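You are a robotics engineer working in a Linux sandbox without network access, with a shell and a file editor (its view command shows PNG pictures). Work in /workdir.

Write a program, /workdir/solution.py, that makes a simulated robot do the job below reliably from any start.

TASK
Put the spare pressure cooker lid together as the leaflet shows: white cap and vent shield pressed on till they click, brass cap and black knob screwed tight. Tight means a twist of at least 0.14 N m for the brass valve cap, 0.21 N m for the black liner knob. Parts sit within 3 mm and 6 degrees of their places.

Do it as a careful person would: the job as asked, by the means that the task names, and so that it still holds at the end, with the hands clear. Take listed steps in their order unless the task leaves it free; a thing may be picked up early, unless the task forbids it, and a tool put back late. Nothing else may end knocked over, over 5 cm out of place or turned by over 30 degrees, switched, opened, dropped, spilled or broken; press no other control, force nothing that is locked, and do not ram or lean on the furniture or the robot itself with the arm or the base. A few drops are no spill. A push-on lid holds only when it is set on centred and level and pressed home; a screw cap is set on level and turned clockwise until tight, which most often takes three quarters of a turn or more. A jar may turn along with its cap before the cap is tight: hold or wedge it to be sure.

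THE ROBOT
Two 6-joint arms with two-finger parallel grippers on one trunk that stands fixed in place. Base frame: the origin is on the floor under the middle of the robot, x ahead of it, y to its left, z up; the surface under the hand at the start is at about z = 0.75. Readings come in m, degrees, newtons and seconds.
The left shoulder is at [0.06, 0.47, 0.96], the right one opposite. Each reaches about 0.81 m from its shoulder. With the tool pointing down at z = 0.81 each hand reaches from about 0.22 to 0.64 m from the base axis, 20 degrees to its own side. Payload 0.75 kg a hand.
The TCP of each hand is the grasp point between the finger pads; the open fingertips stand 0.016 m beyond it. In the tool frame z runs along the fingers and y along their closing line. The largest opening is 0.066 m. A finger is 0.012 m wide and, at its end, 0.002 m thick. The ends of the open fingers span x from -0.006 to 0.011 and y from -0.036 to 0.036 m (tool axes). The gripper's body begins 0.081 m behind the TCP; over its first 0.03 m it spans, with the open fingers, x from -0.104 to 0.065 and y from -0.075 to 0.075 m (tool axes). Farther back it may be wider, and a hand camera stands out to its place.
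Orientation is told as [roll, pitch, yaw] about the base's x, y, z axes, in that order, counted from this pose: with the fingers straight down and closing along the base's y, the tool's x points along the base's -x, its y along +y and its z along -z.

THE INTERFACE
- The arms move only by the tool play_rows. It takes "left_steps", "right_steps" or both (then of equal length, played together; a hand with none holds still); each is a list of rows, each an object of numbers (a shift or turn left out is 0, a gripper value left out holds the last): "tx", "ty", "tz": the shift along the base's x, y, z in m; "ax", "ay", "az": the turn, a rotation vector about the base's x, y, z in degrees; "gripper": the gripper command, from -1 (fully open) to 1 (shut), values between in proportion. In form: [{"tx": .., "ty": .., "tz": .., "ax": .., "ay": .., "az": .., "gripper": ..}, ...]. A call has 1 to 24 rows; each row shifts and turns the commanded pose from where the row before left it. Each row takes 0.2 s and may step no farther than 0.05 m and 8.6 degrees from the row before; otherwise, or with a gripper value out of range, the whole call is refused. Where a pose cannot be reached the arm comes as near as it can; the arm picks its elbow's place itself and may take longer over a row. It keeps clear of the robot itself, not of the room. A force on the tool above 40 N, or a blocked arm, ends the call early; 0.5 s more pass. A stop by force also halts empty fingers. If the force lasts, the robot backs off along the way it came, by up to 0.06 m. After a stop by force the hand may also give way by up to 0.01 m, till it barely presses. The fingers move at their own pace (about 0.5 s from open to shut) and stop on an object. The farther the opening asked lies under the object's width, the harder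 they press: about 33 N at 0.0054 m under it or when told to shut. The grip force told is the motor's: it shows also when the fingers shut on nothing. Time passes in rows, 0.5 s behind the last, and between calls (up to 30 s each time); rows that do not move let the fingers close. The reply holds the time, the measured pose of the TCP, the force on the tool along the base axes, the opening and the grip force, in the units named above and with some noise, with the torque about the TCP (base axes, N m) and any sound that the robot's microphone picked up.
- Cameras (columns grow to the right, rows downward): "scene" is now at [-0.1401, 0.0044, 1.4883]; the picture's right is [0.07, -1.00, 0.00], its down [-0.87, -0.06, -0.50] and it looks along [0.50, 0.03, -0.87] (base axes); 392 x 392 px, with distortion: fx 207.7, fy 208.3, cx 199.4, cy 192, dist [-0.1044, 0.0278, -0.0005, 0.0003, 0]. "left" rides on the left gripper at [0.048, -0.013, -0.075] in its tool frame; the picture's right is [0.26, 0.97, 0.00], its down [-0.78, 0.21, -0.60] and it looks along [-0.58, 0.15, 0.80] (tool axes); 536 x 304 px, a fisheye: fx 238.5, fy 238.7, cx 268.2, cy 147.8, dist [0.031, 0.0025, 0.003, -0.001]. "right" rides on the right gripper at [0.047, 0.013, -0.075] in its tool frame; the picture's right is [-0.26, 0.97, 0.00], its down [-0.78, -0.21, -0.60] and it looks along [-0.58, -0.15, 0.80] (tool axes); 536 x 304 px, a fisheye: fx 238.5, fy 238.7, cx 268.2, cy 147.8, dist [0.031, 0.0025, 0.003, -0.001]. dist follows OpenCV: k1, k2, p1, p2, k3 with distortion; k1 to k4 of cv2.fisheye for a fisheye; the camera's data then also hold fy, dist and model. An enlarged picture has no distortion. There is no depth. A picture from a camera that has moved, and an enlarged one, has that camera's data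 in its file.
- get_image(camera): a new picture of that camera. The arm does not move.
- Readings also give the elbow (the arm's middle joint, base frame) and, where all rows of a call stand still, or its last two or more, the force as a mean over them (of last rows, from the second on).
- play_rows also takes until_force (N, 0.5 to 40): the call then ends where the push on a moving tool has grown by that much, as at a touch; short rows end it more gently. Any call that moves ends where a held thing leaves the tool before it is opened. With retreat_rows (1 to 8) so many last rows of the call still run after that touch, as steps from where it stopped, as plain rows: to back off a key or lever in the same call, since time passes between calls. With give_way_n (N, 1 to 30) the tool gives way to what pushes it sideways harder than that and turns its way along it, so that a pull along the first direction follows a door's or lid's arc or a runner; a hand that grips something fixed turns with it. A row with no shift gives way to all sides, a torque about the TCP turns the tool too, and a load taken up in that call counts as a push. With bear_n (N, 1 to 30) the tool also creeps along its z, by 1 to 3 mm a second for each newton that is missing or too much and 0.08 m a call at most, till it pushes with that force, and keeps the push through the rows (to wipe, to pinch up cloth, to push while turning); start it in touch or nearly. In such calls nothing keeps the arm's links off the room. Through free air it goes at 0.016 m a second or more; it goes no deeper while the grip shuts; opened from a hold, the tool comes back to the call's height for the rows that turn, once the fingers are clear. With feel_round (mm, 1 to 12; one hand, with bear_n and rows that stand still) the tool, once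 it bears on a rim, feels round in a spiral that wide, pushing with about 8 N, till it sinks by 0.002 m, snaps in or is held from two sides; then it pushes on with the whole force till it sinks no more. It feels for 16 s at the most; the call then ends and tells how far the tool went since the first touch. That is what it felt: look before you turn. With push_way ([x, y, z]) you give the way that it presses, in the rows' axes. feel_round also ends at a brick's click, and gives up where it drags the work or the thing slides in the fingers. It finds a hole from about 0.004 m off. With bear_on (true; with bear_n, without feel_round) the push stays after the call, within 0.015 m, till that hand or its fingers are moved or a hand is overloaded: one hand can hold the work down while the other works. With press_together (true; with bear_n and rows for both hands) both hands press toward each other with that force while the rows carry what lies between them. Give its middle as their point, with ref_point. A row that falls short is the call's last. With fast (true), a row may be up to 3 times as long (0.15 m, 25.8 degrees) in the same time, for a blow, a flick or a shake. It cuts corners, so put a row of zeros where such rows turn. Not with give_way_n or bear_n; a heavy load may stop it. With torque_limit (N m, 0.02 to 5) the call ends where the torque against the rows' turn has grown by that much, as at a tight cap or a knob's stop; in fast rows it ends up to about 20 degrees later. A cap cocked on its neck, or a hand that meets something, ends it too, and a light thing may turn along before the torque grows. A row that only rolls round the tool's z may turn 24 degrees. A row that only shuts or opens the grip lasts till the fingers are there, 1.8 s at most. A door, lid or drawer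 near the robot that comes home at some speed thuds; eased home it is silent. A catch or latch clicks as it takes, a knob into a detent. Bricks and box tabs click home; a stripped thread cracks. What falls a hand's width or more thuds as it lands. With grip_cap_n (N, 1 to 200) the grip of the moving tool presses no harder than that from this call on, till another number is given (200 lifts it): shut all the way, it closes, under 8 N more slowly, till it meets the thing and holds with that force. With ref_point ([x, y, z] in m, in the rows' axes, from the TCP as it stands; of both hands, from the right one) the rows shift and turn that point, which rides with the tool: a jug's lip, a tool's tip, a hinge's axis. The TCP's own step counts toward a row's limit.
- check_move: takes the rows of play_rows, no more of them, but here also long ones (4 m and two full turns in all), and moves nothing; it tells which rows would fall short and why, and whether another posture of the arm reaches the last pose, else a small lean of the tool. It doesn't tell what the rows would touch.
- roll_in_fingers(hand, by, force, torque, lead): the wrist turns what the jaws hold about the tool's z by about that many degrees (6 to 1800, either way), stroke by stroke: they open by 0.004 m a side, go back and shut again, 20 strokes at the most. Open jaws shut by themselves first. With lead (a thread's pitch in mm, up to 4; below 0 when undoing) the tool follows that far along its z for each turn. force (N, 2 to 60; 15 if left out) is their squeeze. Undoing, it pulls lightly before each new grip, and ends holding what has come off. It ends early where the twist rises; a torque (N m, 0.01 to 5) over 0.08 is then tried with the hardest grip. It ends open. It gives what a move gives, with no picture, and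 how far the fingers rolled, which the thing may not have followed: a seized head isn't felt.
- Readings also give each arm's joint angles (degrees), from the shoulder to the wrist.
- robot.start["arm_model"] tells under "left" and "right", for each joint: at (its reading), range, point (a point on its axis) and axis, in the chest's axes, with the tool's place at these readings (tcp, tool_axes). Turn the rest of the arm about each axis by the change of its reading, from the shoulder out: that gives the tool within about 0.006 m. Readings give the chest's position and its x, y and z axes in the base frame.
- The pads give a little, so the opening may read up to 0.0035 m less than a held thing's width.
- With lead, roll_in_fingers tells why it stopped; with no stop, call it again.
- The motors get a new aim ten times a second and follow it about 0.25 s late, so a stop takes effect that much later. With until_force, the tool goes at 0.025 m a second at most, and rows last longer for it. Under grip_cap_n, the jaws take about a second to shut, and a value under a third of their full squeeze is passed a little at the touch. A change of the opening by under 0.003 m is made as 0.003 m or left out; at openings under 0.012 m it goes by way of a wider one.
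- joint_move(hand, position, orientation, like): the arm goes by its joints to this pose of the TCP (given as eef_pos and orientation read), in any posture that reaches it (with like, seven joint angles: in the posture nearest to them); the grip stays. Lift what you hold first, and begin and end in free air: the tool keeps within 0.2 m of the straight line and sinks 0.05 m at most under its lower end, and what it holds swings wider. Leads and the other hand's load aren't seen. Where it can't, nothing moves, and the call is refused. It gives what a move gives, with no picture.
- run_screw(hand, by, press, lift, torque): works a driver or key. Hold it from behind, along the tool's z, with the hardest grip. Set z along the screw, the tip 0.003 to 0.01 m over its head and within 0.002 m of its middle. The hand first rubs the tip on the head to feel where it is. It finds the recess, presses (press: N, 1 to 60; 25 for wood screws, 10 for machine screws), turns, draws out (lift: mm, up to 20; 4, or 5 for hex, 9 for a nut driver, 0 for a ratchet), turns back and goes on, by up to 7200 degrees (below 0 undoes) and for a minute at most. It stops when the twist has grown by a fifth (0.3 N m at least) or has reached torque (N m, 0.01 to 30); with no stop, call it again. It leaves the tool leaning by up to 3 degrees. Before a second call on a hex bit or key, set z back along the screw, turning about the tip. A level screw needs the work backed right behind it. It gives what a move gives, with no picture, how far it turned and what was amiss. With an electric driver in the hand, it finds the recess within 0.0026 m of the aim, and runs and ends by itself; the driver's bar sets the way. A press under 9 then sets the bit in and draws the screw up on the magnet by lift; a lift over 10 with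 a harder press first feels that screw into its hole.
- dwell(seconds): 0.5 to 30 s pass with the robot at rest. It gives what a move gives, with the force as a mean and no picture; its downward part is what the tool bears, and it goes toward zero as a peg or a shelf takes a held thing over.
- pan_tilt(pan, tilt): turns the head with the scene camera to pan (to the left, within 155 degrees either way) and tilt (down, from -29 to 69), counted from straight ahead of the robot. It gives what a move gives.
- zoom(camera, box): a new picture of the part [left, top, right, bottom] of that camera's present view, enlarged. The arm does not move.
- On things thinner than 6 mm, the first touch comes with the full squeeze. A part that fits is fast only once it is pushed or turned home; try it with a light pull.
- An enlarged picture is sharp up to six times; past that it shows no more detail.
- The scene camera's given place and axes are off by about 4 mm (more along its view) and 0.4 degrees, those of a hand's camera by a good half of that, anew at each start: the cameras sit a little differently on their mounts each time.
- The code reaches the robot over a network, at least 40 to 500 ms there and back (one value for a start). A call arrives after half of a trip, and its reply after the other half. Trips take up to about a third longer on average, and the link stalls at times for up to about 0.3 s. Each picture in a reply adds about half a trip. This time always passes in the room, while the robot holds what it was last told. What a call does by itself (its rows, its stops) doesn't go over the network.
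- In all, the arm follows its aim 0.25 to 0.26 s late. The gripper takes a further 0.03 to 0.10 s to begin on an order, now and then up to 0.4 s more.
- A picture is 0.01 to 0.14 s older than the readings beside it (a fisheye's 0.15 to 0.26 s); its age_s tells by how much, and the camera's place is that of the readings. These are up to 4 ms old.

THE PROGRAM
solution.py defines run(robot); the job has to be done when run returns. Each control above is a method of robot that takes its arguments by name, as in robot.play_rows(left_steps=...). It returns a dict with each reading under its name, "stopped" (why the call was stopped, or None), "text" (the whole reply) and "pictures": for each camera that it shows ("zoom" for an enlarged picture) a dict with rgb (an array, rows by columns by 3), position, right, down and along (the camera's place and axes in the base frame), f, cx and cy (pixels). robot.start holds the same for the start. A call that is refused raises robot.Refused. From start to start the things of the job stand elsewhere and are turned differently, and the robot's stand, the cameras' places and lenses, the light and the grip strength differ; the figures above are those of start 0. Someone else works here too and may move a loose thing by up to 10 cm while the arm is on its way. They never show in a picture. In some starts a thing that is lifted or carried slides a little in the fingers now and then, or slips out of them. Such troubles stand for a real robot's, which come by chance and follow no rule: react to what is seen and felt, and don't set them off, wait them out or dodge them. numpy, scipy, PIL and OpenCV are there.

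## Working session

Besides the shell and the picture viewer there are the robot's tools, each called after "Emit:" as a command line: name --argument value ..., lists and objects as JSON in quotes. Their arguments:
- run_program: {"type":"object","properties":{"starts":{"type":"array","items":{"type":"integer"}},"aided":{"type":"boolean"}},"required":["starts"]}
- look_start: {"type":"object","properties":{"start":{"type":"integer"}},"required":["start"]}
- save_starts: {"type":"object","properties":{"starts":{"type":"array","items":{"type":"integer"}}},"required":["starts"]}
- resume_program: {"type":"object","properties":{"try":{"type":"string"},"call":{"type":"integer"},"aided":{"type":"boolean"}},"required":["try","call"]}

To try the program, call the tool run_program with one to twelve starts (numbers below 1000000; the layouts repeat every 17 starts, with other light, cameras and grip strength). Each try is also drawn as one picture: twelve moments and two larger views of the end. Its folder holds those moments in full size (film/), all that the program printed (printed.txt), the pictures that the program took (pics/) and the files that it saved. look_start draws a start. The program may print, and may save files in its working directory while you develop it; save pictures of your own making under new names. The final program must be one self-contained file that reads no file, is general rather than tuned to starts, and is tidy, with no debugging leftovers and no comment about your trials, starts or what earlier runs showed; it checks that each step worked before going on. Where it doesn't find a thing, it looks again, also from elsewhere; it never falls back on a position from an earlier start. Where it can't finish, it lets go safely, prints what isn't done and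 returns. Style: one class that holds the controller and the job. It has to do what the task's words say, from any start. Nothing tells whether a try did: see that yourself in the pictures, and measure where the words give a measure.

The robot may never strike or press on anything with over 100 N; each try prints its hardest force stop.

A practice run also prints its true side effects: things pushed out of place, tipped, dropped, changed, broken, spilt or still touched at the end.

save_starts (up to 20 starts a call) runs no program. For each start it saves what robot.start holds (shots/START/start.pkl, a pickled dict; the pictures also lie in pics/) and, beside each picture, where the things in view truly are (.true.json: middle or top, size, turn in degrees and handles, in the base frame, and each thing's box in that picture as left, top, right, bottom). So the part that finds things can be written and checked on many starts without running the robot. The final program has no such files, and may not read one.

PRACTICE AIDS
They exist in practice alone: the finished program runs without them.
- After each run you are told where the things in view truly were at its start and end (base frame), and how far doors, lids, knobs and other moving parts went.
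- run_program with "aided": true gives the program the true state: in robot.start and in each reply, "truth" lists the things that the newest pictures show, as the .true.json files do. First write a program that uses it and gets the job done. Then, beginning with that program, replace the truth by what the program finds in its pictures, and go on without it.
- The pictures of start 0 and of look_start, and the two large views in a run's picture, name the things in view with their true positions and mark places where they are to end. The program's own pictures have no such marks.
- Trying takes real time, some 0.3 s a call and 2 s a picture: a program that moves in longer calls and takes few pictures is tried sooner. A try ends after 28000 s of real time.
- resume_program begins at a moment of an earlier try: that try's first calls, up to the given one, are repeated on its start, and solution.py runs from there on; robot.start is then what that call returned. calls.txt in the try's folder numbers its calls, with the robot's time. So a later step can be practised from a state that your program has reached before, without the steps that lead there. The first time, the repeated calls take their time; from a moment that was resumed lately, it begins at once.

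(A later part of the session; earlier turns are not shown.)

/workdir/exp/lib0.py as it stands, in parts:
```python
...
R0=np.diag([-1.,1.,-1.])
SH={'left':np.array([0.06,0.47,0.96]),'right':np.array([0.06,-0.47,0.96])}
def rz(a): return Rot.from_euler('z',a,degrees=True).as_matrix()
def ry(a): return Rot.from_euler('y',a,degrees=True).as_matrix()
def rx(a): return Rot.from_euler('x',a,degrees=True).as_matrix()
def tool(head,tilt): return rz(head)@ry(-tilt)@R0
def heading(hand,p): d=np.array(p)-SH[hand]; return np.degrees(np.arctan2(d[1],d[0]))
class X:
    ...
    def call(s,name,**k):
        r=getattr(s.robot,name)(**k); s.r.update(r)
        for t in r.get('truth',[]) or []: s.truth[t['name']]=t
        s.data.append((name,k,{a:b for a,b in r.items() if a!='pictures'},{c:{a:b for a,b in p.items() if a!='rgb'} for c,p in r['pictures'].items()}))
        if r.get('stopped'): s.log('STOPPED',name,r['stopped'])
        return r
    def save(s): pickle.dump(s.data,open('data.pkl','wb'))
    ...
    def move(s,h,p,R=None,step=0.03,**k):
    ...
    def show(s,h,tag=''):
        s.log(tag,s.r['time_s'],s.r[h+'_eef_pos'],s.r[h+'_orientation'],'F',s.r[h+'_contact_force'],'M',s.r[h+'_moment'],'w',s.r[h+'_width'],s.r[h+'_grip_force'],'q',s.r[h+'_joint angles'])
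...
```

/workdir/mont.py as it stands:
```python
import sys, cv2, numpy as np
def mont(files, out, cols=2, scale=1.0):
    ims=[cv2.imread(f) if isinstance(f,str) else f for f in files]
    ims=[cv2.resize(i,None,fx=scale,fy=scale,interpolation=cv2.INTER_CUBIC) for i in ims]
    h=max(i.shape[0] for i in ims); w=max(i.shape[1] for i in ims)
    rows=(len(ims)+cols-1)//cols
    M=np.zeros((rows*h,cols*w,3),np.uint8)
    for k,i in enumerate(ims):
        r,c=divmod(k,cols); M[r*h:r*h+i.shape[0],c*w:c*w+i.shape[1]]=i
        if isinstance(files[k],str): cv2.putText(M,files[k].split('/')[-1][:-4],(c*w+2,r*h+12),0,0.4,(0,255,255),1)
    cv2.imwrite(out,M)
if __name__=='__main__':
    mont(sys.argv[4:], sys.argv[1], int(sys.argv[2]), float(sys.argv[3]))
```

View /workdir/tmp/a.png

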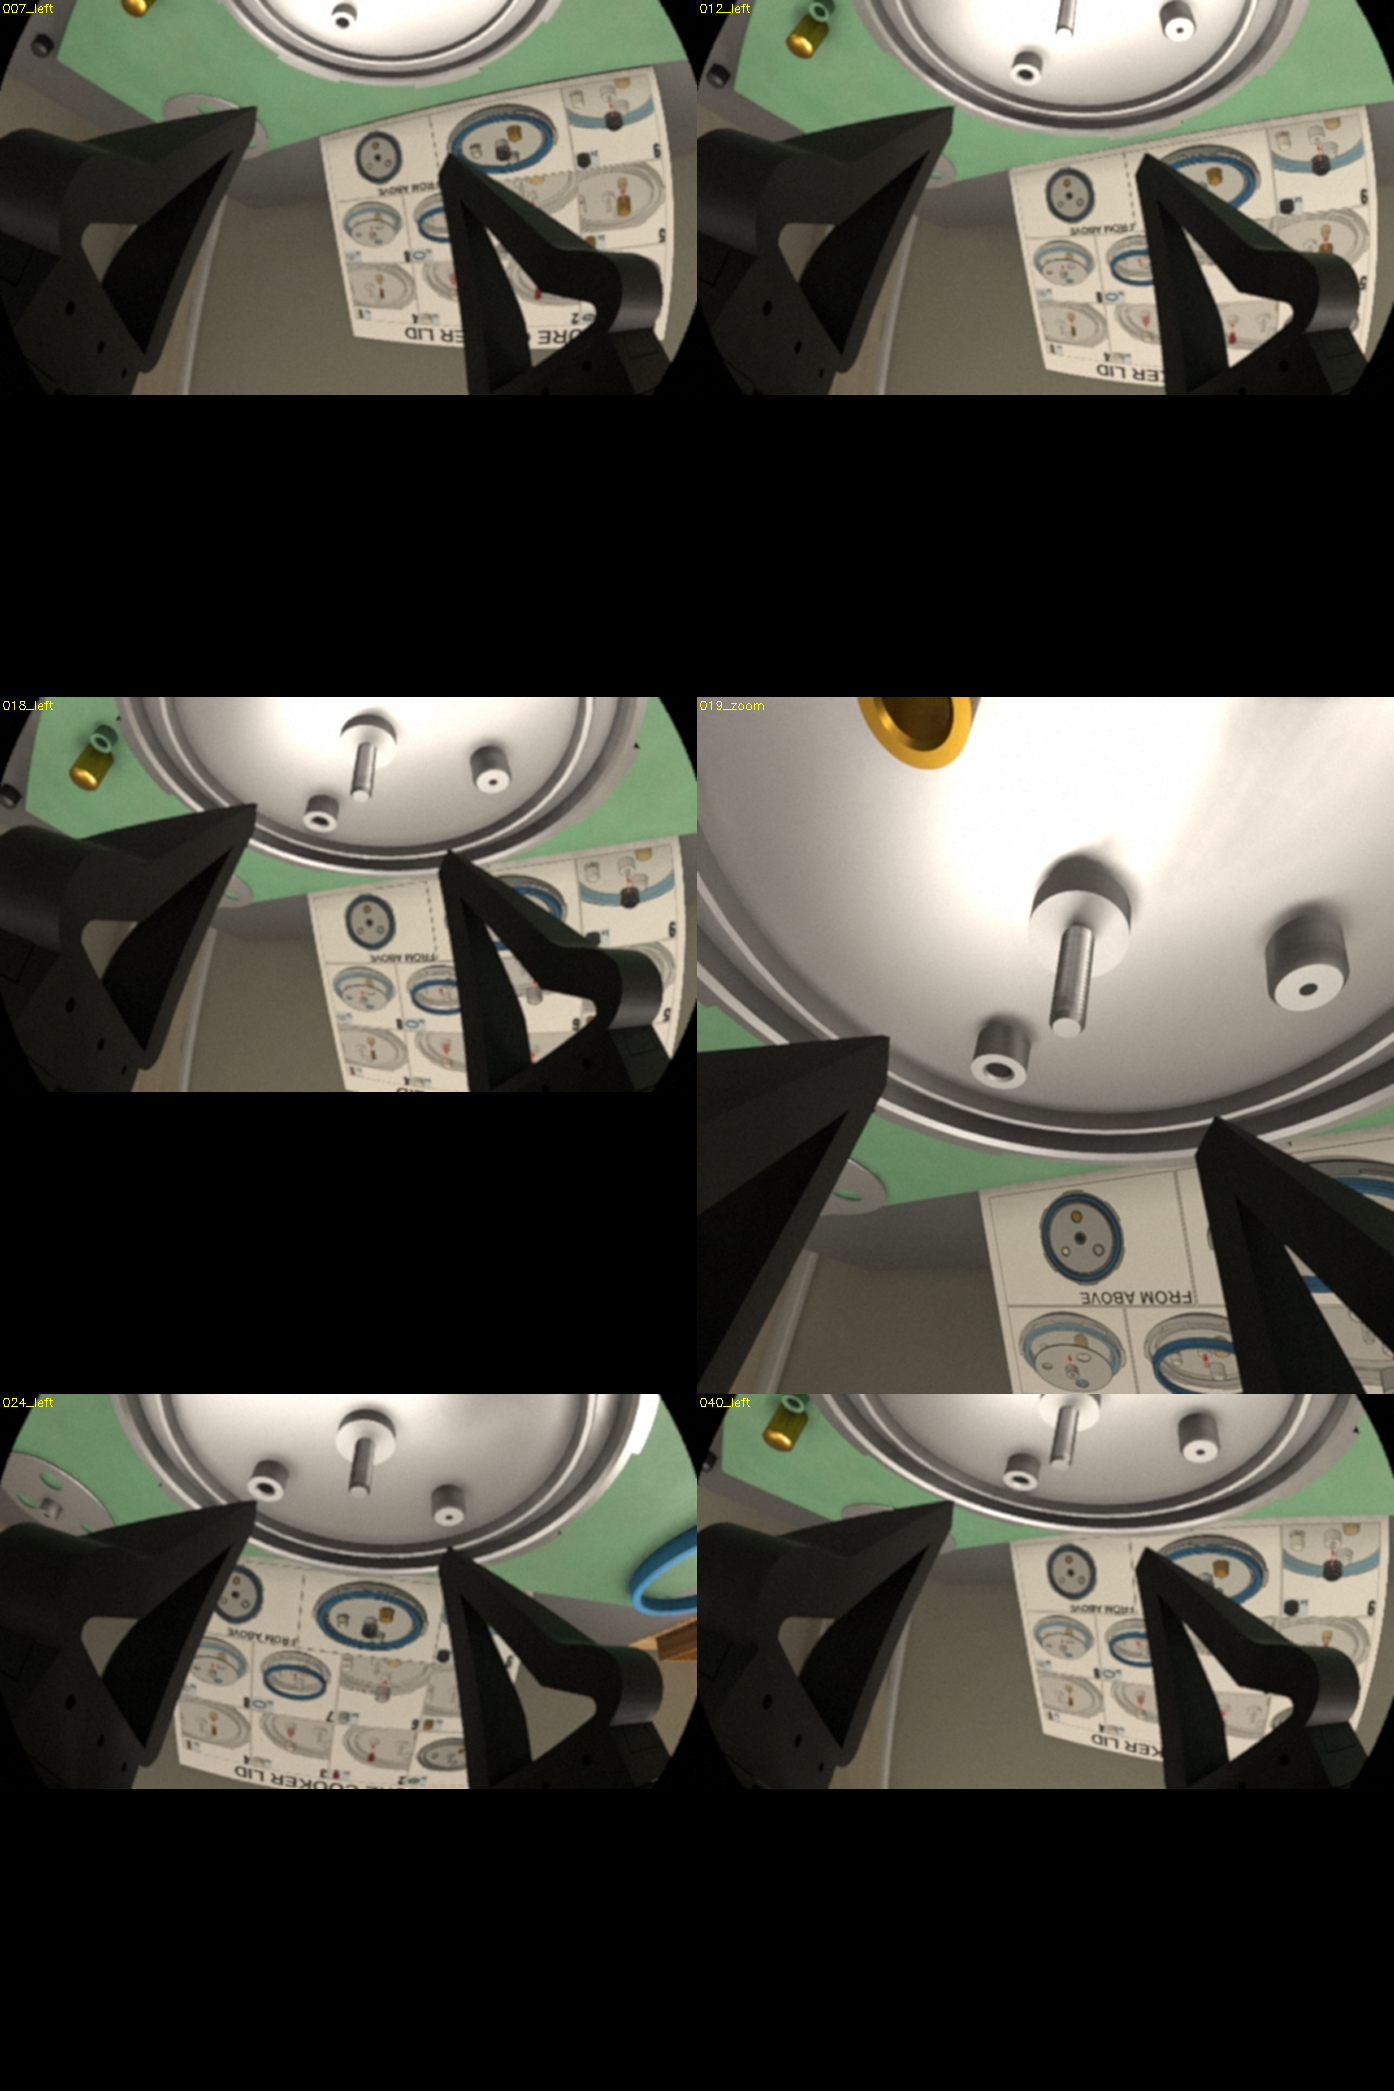

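View /workdir/tmp/b.png

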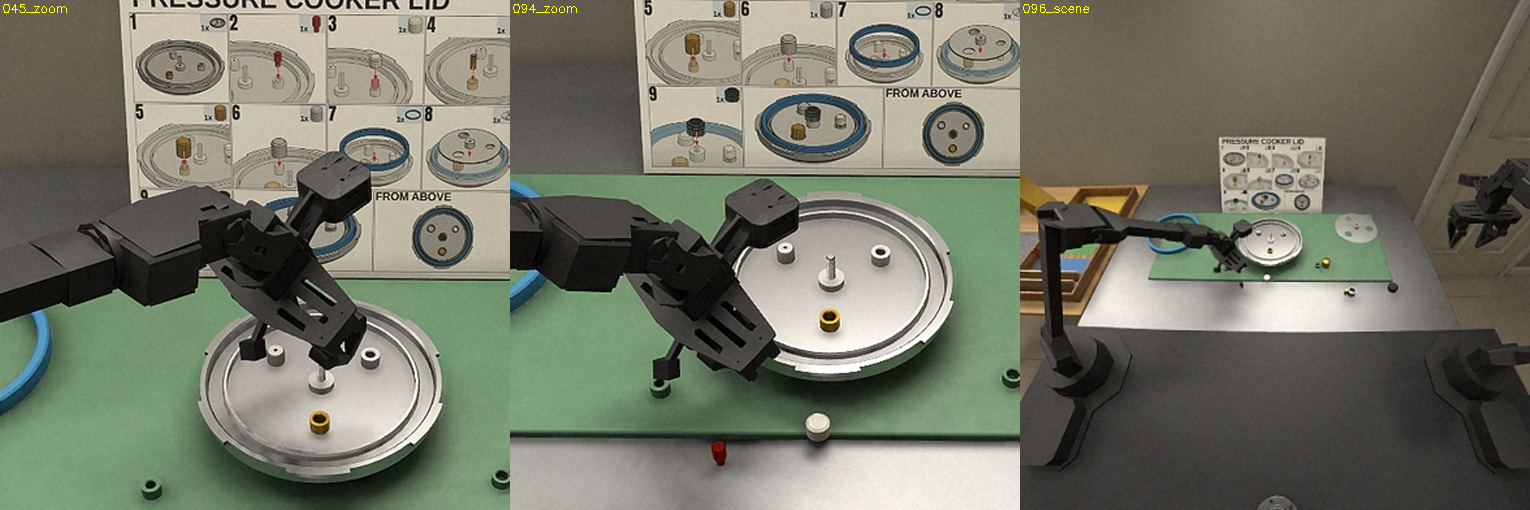

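```bash
cd /workdir; cat > exp/kin.py <<'EOF'
L1=np.hypot(0.3,0.06); A1=np.arctan2(0.06,0.3); L2=0.3; L3=0.2
def fk(hand,q):
    """q: 6 joints in degrees, azimuth counter-clockwise"""
    a=rz(q[0]); sh=SH[hand]
    b=a@ry(q[1]); el=sh+b@np.array([0.06,0,0.3])
    c=b@ry(q[2]-90); w=el+c@np.array([L2,0,0])
    d=c@rx(q[3]); e=d@ry(q[4]); f=e@rx(q[5])
    p=w+f@np.array([L3,0,0]); R=f@ry(-90)@R0
    axes=[np.array([0,0,1.]),a[:,1],a[:,1],c[:,0],d[:,1],e[:,0]]; pts=[sh,sh,el,w,w,w]
    J=np.array([np.r_[np.cross(u,p-o),u] for u,o in zip(axes,pts)]).T
    return p,R,J
def ik(hand,p,R):
    w=np.array(p)-L3*R[:,2]-SH[hand]
    q0=np.degrees(np.arctan2(w[1],w[0])); r=np.hypot(w[0],w[1]); D=min(np.hypot(r,w[2]),L1+L2-1e-6)
    up=np.arctan2(w[2],r)+np.arccos((L1**2+D*D-L2**2)/(2*L1*D))
    fo=np.arctan2(w[2],r)-np.arccos((L2**2+D*D-L1**2)/(2*L2*D))
    q1=90-np.degrees(up+A1); q2=90-q1-np.degrees(fo)
    c=rz(q0)@ry(q1+q2-90)
    M=c.T@R@R0@ry(90)
    q3,q4,q5=Rot.from_matrix(M).as_euler('XYX',degrees=True)
    return np.array([q0,q1,q2,q3,q4,q5])
EOF
cat > tmp/an1.py <<'EOF'
exec(open('exp/lib0.py').read()); exec(open('exp/kin.py').read())
import sys
np.set_printoptions(precision=2,suppress=True,linewidth=200)
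D=pickle.load(open(sys.argv[1]+'/data.pkl','rb')); st=pickle.load(open('shots/0/start.pkl','rb'))
h='left'
def pose(r): return np.array(r[h+'_eef_pos']), Rot.from_euler('xyz',r[h+'_orientation'],degrees=True).as_matrix()@R0
p,R=pose(st); print(ik(h,p,R), st[h+'_joint angles'])
for name,k,r,pics in D:
    if name=='play_rows' and h+'_steps' in k:
        for row in k[h+'_steps']:
            p=p+[row.get(a,0) for a in('tx','ty','tz')]; R=Rot.from_rotvec([row.get(a,0) for a in('ax','ay','az')],degrees=True).as_matrix()@R
        qc=ik(h,p,R); q=ik(h,*pose(r)); J=fk(h,q)[2]
        tau=J.T@np.r_[r[h+'_contact_force'],r[h+'_moment']]
        print(q, np.array(r[h+'_joint angles'])[[0,1,3,4,5,6]], 'e',qc-q,'tau',tau)
EOF
python3 tmp/an1.py runs/005_start0 | awk 'NR<8 || NR%2==0' | cut -c1-200
```

```text
[-50.04   6.3   74.77  -0.07  99.78 -49.85] [50.0, 6.4, 0.0, 74.7, 0.1, 99.8, 49.8]
[-42.57  42.68  51.5   -0.55  56.92   0.42] [42.6 42.9 51.2  0.5 57.1 -0.4] e [-0.08  0.71 -2.3   0.68  0.39 -0.51] tau [-0.86  1.13  3.38 -0.11  2.77  0.04]
[-42.59  43.89  48.27  -0.24  57.44   0.14] [42.6 44.1 48.   0.3 57.6 -0.2] e [-0.12  0.41 -1.72  0.93  0.51 -0.63] tau [-0.27  1.81  3.71 -0.12  2.67 -0.  ]
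[-42.6   43.93  48.53  -0.06  57.34   0.12] [42.6 44.1 48.4  0.1 57.4 -0.2] e [-0.16 -0.06 -1.17  0.99  0.64 -0.74] tau [-0.7   0.06 -0.18 -0.26 -0.29 -0.02]
[-42.57  44.58  55.2   -0.09  49.61   0.17] [42.6 44.8 54.9  0.1 49.8 -0.2] e [-0.22  0.23 -0.3   1.18  0.08 -1.1 ] tau [ 0.12 -1.43 -1.1   0.02 -0.34 -0.02]
[-42.57  45.34  55.39   0.18  49.38  -0.35] [42.6 45.5 55.2 -0.1 49.5  0.2] e [-0.27  0.02 -0.08  1.01 -0.03 -0.75] tau [-0.27 -1.16 -1.   -0.11 -0.45 -0.03]
[-42.55  45.4   55.3   -0.1   49.51   0.19] [42.6 45.5 55.3  0.  49.5 -0.2] e [-0.35 -0.25  0.24  1.11 -0.29 -0.95] tau [ 0.25 -1.47 -0.8   0.11 -0.26  0.03]
[-42.69  46.95  57.95  -0.01  45.2    0.01] [42.7 47.1 57.7  0.1 45.4 -0.1] e [-0.29 -0.32  0.49  1.2  -0.56 -1.09] tau [-0.59 -1.91 -1.76 -0.17 -0.71 -0.03]
[-42.7   46.99  58.77   0.    44.94  -0.  ] [42.7 47.1 58.6  0.  45.  -0.1] e [-0.17 -0.44 -0.85  1.21 -0.   -1.1 ] tau [-0.29  1.04  1.21 -0.09  0.58 -0.01]
[-48.67  52.82  46.66  22.92  59.28 -49.28] [ 48.7  53.   46.3 -22.8  59.4  49.1] e [ 0.24  0.92 -2.42 -0.18  1.09  0.49] tau [1.57 1.18 3.02 0.06 2.47 0.01]
[-36.43  53.31  45.25 -23.34  60.91  48.74] [ 36.5  53.4  45.1  23.3  61.  -48.7] e [-0.16  0.18 -1.29  1.05 -0.22 -0.85] tau [-1.55  1.76  3.43  0.18  2.67  0.05]
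[-36.91  53.31  47.46 -22.52  58.16  49.08] [ 36.9  53.5  47.2  22.5  58.3 -49.1] e [-0.36 -1.08 -0.28  1.15 -0.73 -0.62] tau [ 0.84 -1.12 -2.89 -0.04 -2.31  0.07]
[-42.92  53.59  42.33   0.46  61.89  -0.24] [42.9 53.7 42.2 -0.5 61.9  0.3] e [ 0.04  0.66 -1.45  0.68  0.62 -0.58] tau [-0.85 -1.85 -1.2  -0.14 -0.26  0.06]
[-42.48  43.89  71.04  -0.21  27.27   0.44] [42.5 44.1 70.8  0.1 27.4 -0.4] e [-0.26 -1.53 -0.54  1.95 -0.3  -1.89] tau [ 0.32  0.95 -2.43 -0.01 -1.66 -0.02]
[-42.74  41.97  71.53   0.12  26.61  -0.3 ] [42.7 42.1 71.2 -0.2 26.8  0.3] e [-0.3  -1.1  -1.29  1.98  0.33 -1.89] tau [-0.    2.58  1.05 -0.06  0.05 -0.04]
[-42.76  47.12  57.76  -0.24  45.52   0.46] [42.7 47.3 57.5  0.2 45.6 -0.5] e [ 0.01  0.54 -1.8   0.91  0.58 -0.83] tau [-0.26  1.51  3.48  0.04  2.2   0.08]
[-42.66  47.74  56.69  -0.17  45.97   0.33] [42.6 47.9 56.4  0.2 46.1 -0.5] e [ 0.04  0.31 -1.46  0.74  0.47 -0.5 ] tau [-0.84  1.26  3.38 -0.11  2.25  0.07]
[-42.59  47.93  56.34  -0.22  46.13   0.42] [42.6 48.2 56.   0.3 46.3 -0.6] e [ 0.11  0.51 -1.85  0.68  0.66 -0.41] tau [-0.29  0.39  2.82  0.03  2.09  0.06]
[-42.4   48.51  55.08  -0.34  46.81   0.67] [42.4 48.7 54.8  0.4 47.  -0.8] e [ 0.07  0.33 -1.35  0.71  0.34 -0.46] tau [-0.02  1.01  3.14  0.09  2.16  0.05]
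[-42.38  48.52  55.09  -0.35  46.8    0.69] [42.4 48.7 54.8  0.4 47.  -0.8] e [-0.09 -0.08 -0.6   0.82 -0.   -0.67] tau [-0.27 -1.76 -2.11 -0.05 -1.04  0.01]
[-42.39  48.52  55.66  -0.35  46.51   0.69] [42.4 48.7 55.4  0.4 46.6 -0.8] e [-0.23 -0.47 -0.43  0.92 -0.07 -0.86] tau [ 0.32 -0.76 -1.69  0.06 -1.04 -0.01]
[-42.46  48.51  56.81  -0.36  45.98   0.55] [42.4 48.7 56.7  0.4 46.  -0.6] e [-0.29 -0.85 -0.85  1.04  0.12 -0.92] tau [ 0.12 -0.64 -2.83 -0.05 -2.   -0.05]
[-42.48  48.47  56.97  -0.36  45.86   0.53] [42.5 48.6 56.8  0.4 45.9 -0.6] e [-0.12 -1.15 -0.35  0.92 -0.08 -0.7 ] tau [ 0.06 -0.49 -2.63 -0.01 -1.86 -0.  ]
[-42.46  48.39  57.87  -0.37  45.43   0.56] [42.5 48.6 57.6  0.4 45.6 -0.7] e [ 0.01 -1.42 -0.6   0.83  0.04 -0.52] tau [-0.47  0.2  -2.96 -0.08 -2.36  0.  ]
[-42.26  48.33  58.35  -0.56  45.22   0.96] [42.3 48.5 58.1  0.5 45.4 -0.9] e [-0.03 -1.69 -0.44  0.92 -0.05 -0.71] tau [-0.41  0.16 -3.39 -0.03 -2.67  0.04]
[-42.26  48.31  58.29  -0.57  45.31   0.96] [42.3 48.5 58.1  0.5 45.4 -0.9] e [-0.19 -1.34 -1.02  1.03  0.17 -0.93] tau [-0.03  1.83  0.01  0.   -0.58  0.01]
[-42.27  48.32  58.08  -0.56  45.4    0.95] [42.3 48.4 57.9  0.5 45.4 -0.9] e [-0.33 -1.   -1.46  1.13  0.38 -1.12] tau [-0.18  1.68  1.69 -0.05  0.69  0.01]
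[-42.37  48.25  57.9   -0.5   45.45   0.64] [42.4 48.4 57.7  0.5 45.5 -0.7] e [-0.38 -0.59 -1.94  1.17  0.65 -1.01] tau [ 0.49  1.46  1.52  0.07  0.67 -0.03]
[-42.44  48.21  57.59  -0.51  45.81   0.67] [42.4 48.4 57.4  0.4 45.9 -0.6] e [-0.31 -0.67 -1.78  1.18  0.57 -1.04] tau [ 0.38  1.55  1.56  0.04  0.62 -0.02]
[-42.46  48.21  57.34  -0.36  46.05   0.55] [42.5 48.4 57.2  0.4 46.1 -0.6] e [-0.29 -0.79 -1.7   1.03  0.61 -0.91] tau [-0.21  1.76  1.43 -0.1   0.45 -0.03]
[-42.45  48.12  57.24  -0.5   46.34   0.65] [42.5 48.3 56.9  0.4 46.5 -0.6] e [-0.3  -0.82 -1.76  1.17  0.61 -1.01] tau [ 0.14  1.5   1.55 -0.02  0.64 -0.02]
[-42.5   48.2   56.96  -0.33  46.54   0.5 ] [42.5 48.3 56.9  0.4 46.5 -0.6] e [-0.25 -0.78 -1.32  1.    0.12 -0.86] tau [ 0.03  0.56 -0.2  -0.07 -0.28 -0.05]
[-42.5   48.07  57.19  -0.34  46.14   0.5 ] [42.5 48.3 56.9  0.4 46.3 -0.6] e [-0.25 -0.52 -1.39  1.01  0.24 -0.86] tau [ 0.17  0.35 -0.52 -0.03 -0.42 -0.04]
[-42.5   48.11  57.06  -0.34  46.03   0.49] [42.5 48.3 56.9  0.4 46.1 -0.6] e [-0.25 -0.44 -1.1   1.01  0.06 -0.86] tau [-0.42 -0.06 -0.64 -0.17 -0.39 -0.04]
[-42.48  23.44  96.86  -0.48  40.1    0.67] [42.5 23.6 96.7  0.4 40.2 -0.7] e [-0.45 -0.99 -0.16  1.59 -0.22 -1.75] tau [-0.07  0.51 -2.43  0.03 -1.68  0.03]
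[-42.46  29.71 100.99  -0.39  28.5    0.57] [ 42.5  29.8 100.9   0.4  28.5  -0.7] e [-0.58  0.8  -0.51  2.   -0.45 -2.32] tau [-0.49 -1.2  -1.02 -0.05 -0.21  0.06]
[-42.68  29.34 102.28  -0.42  29.08   0.39] [ 42.7  29.5 102.1   0.4  29.1  -0.4] e [-0.19  2.92 -7.13  1.74  2.54 -1.68] tau [ 0.26  1.03 -2.11  0.08 -1.27  0.04]
```

```bash
cd /workdir; cat > exp/e2.py <<'EOF'
def aim(h,T,dist,head,tilt,roll,off=(0.0,-0.25)):
    sg=1 if h=='left' else -1
    c=np.array([0.048,-0.013*sg,-0.075]); al=np.array([-0.58,0.15*sg,0.80]); dn=np.array([-0.78,0.21*sg,-0.60]); rt=np.array([0.26*sg,0.97,0])
    v=al+off[0]*rt+off[1]*dn; v/=np.linalg.norm(v)
    R=tool(head,tilt)@rz(roll)
    return np.array(T)-R@(c+v*dist),R
def run(robot):
    x=X(robot)
    L=np.array(x.truth['spare cooker lid']['centre'])
    x.move('right',[0.3,-0.45,1.05]); x.move('left',[0.3,0.45,1.05])
    x.call('pan_tilt',pan=0,tilt=48)
    r=x.call('get_image',camera='scene'); p=r['pictures']['scene']
    for yy in (0.45,0.15,-0.15,-0.45):
      for xx in (0.42,0.64):
        d=np.array([xx,yy+L[1]*0.5,0.76])-p['position']; z=d@p['along']
        a,b=d@p['right']/z,d@p['down']/z; k=1-0.104*(a*a+b*b)
        u,v=p['cx']+p['f']*a*k,p['cy']+p['f']*b*k
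        if xx>0.5 and abs(yy)<0.2: continue
        x.call('zoom',camera='scene',box=[int(u-38),int(v-38),int(u+38),int(v+38)])
    d=L-p['position']; z=d@p['along']; u,v=p['cx']+p['f']*d@p['right']/z,p['cy']+p['f']*d@p['down']/z
    x.call('zoom',camera='scene',box=[int(u-32),int(v-32),int(u+32),int(v+32)])
    rng=np.random.default_rng(int(L[1]*1000+500))
    for h in ('left','right'):
        hd=heading(h,L); n=0; qprev=None
        while n<14:
            dist=rng.uniform(0.15,0.3); roll=rng.choice([0,0,0,60,-60,120])*1.0
            p,R=aim(h,[L[0],L[1],0.80],dist,hd+rng.uniform(-50,50),rng.uniform(-10,40),roll)
            w=p-0.2*R[:,2]-SH[h]; q=ik(h,p,R)
            if np.linalg.norm(w)>0.585 or p[2]<0.875 or abs(q[5])>150 or abs(q[3])>80 or q[4]<20 or q[4]>115 or q[1]>66: continue
            if min((p+R@np.array([a,b,-0.081]))[2] for a in (-0.104,0.065) for b in (-.075,.075))<0.87: continue
            n+=1
            x.move(h,p,R); x.call('dwell',seconds=0.7); x.show(h)
            x.call('get_image',camera=h)
            if n%3==0: x.call('zoom',camera=h,box=[160,0,376,216])
        x.move(h,[0.3,SH[h][1],1.05],R0)
    x.save()
EOF
cat exp/lib0.py exp/kin.py exp/e2.py > solution.py
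```

```text
(no output)
```

Emit:
run_program --starts '[0,7,2,16]' --aided true

```text
start 0: the program ran to its end; ended at 141 s after 105 calls; force stops 0; side effects: none; picture: runs/006_start0/film.png
truly, at the start (base frame, m): red float middle [0.37, 0.121, 0.762], turned -53.0 degrees; safety valve plunger middle [0.347, -0.219, 0.763], turned -154.0 degrees; blue sealing ring middle [0.603, 0.408, 0.772], turned 79.0 degrees; aluminum liner plate middle [0.648, -0.308, 0.771], turned -8.0 degrees; white float cap middle [0.395, 0.038, 0.769], turned 148.0 degrees; brass valve cap middle [0.456, -0.164, 0.776], turned 66.0 degrees; vent shield middle [0.347, -0.237, 0.762], turned 35.0 degrees; black liner knob middle [0.366, -0.382, 0.76], turned -46.0 degrees; spare cooker lid middle [0.538, 0.03, 0.797], turned -90.0 degrees; green prep board middle [0.563, 0.03, 0.762], turned -90.0 degrees
truly, at the end (base frame, m): red float middle [0.37, 0.121, 0.762], turned -53.0 degrees; safety valve plunger middle [0.347, -0.219, 0.763], turned -154.0 degrees; blue sealing ring middle [0.603, 0.408, 0.772], turned 79.0 degrees; aluminum liner plate middle [0.648, -0.308, 0.771], turned -8.0 degrees; white float cap middle [0.395, 0.038, 0.769], turned 148.0 degrees; brass valve cap middle [0.456, -0.164, 0.776], turned 66.0 degrees; vent shield middle [0.347, -0.237, 0.762], turned 35.0 degrees; black liner knob middle [0.366, -0.382, 0.76], turned -46.0 degrees; tray divider middle [0.338, 0.791, 0.788], turned -90.0 degrees; tray divider middle [0.373, 0.791, 0.788], turned -90.0 degrees

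start 7: the program ran to its end; ended at 122 s after 105 calls; force stops 0; side effects: none; picture: runs/006_start7/film.png
truly, at the start (base frame, m): red float middle [0.479, 0.032, 0.774], turned -16.0 degrees; safety valve plunger middle [0.515, -0.011, 0.775], turned 35.0 degrees; blue sealing ring middle [0.611, 0.181, 0.772], turned 12.0 degrees; aluminum liner plate middle [0.628, -0.392, 0.771], turned -90.0 degrees; white float cap middle [0.345, -0.117, 0.76], turned -115.0 degrees; brass valve cap middle [0.4, -0.506, 0.776], turned 86.0 degrees; vent shield middle [0.353, -0.229, 0.762], turned -165.0 degrees; black liner knob middle [0.406, -0.366, 0.772], turned 168.0 degrees; spare cooker lid middle [0.538, -0.17, 0.797], turned -90.0 degrees; green prep board middle [0.563, -0.17, 0.762], turned -90.0 degrees
truly, at the end (base frame, m): red float middle [0.479, 0.032, 0.774], turned -16.0 degrees; safety valve plunger middle [0.515, -0.011, 0.775], turned 35.0 degrees; blue sealing ring middle [0.611, 0.181, 0.772], turned 12.0 degrees; aluminum liner plate middle [0.628, -0.392, 0.771], turned -90.0 degrees; white float cap middle [0.345, -0.117, 0.76], turned -115.0 degrees; brass valve cap middle [0.4, -0.506, 0.776], turned 86.0 degrees; vent shield middle [0.353, -0.229, 0.762], turned -165.0 degrees; black liner knob middle [0.406, -0.366, 0.772], turned 168.0 degrees; tray divider middle [0.338, 0.591, 0.788], turned -90.0 degrees; tray divider middle [0.373, 0.591, 0.788], turned -90.0 degrees; linen tray middle [0.583, 0.591, 0.775], turned -90.0 degrees

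start 2: the program ran to its end; ended at 140 s after 105 calls; force stops 0; side effects: none; picture: runs/006_start2/film.png
truly, at the start (base frame, m): red float middle [0.341, 0.161, 0.762], turned 95.0 degrees; safety valve plunger middle [0.423, -0.325, 0.775], turned 126.0 degrees; blue sealing ring middle [0.661, 0.367, 0.772], turned 90.0 degrees; aluminum liner plate middle [0.585, -0.216, 0.771], turned -82.0 degrees; white float cap middle [0.356, 0.26, 0.757], turned -56.0 degrees; brass valve cap middle [0.36, -0.128, 0.763], turned 89.0 degrees; vent shield middle [0.379, -0.364, 0.762], turned 127.0 degrees; black liner knob middle [0.444, -0.44, 0.76], turned 176.0 degrees; spare cooker lid middle [0.538, 0.03, 0.797], turned -90.0 degrees; green prep board middle [0.563, 0.03, 0.762], turned -90.0 degrees
truly, at the end (base frame, m): red float middle [0.341, 0.161, 0.762], turned 95.0 degrees; safety valve plunger middle [0.423, -0.325, 0.775], turned 126.0 degrees; blue sealing ring middle [0.661, 0.367, 0.772], turned 90.0 degrees; aluminum liner plate middle [0.585, -0.216, 0.771], turned -82.0 degrees; white float cap middle [0.356, 0.26, 0.757], turned -56.0 degrees; brass valve cap middle [0.36, -0.128, 0.763], turned 89.0 degrees; vent shield middle [0.379, -0.364, 0.762], turned 127.0 degrees; black liner knob middle [0.444, -0.44, 0.76], turned 176.0 degrees; tray divider middle [0.338, 0.791, 0.788], turned -90.0 degrees; tray divider middle [0.373, 0.791, 0.788], turned -90.0 degrees

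start 16: the program ran to its end; ended at 128 s after 105 calls; force stops 0; side effects: none; picture: runs/006_start16/film.png
truly, at the start (base frame, m): red float middle [0.36, -0.053, 0.762], turned 103.0 degrees; safety valve plunger middle [0.386, -0.269, 0.763], turned 148.0 degrees; blue sealing ring middle [0.599, 0.295, 0.772], turned 93.0 degrees; aluminum liner plate middle [0.683, -0.389, 0.771], turned -173.0 degrees; white float cap middle [0.381, -0.017, 0.757], turned 171.0 degrees; brass valve cap middle [0.455, -0.372, 0.776], turned 113.0 degrees; vent shield middle [0.366, -0.317, 0.763], turned 86.0 degrees; black liner knob middle [0.435, -0.501, 0.767], turned 106.0 degrees; spare cooker lid middle [0.538, -0.07, 0.797], turned -90.0 degrees; green prep board middle [0.563, -0.07, 0.762], turned -90.0 degrees
truly, at the end (base frame, m): red float middle [0.36, -0.053, 0.762], turned 103.0 degrees; safety valve plunger middle [0.386, -0.269, 0.763], turned 148.0 degrees; blue sealing ring middle [0.599, 0.295, 0.772], turned 93.0 degrees; aluminum liner plate middle [0.683, -0.389, 0.771], turned -173.0 degrees; white float cap middle [0.381, -0.017, 0.757], turned 171.0 degrees; brass valve cap middle [0.455, -0.372, 0.776], turned 113.0 degrees; vent shield middle [0.366, -0.317, 0.763], turned 86.0 degrees; black liner knob middle [0.435, -0.501, 0.767], turned 106.0 degrees; tray divider middle [0.338, 0.691, 0.788], turned -90.0 degrees; tray divider middle [0.373, 0.691, 0.788], turned -90.0 degrees
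```

```bash
cd /workdir; ls runs; grep -c STOP runs/006*/log.txt; ls runs/006_start0/pics/*.png | wc -l
```

```text
002_start0
003_start0
004_start0
005_start0
006_start0
006_start16
006_start2
006_start7
runs/006_start0/log.txt:0
runs/006_start16/log.txt:0
runs/006_start2/log.txt:0
runs/006_start7/log.txt:0
47
```

```bash
cd /workdir/runs/006_start2/pics; ls *.png | tr '\n' ' '; python3 /workdir/mont.py /workdir/tmp/a.png 3 1.2 $(ls *zoom.png | head -6); python3 /workdir/mont.py /workdir/tmp/b.png 3 1.0 $(ls *zoom.png | tail -8 | head -6)
```

```text
000_left.png 000_right.png 000_scene.png 005_scene.png 006_zoom.png 007_zoom.png 008_zoom.png 009_zoom.png 010_zoom.png 011_zoom.png 012_zoom.png 016_left.png 020_left.png 023_left.png 024_zoom.png 028_left.png 032_left.png 036_left.png 037_zoom.png 040_left.png 044_left.png 048_left.png 049_zoom.png 052_left.png 056_left.png 060_left.png 061_zoom.png 065_left.png 068_left.png 074_right.png 078_right.png 081_right.png 082_zoom.png 086_right.png 090_right.png 093_right.png 094_zoom.png 098_right.png 101_right.png 105_right.png 106_zoom.png 110_right.png 114_right.png 117_right.png 118_zoom.png 122_right.png 125_right.png 
```

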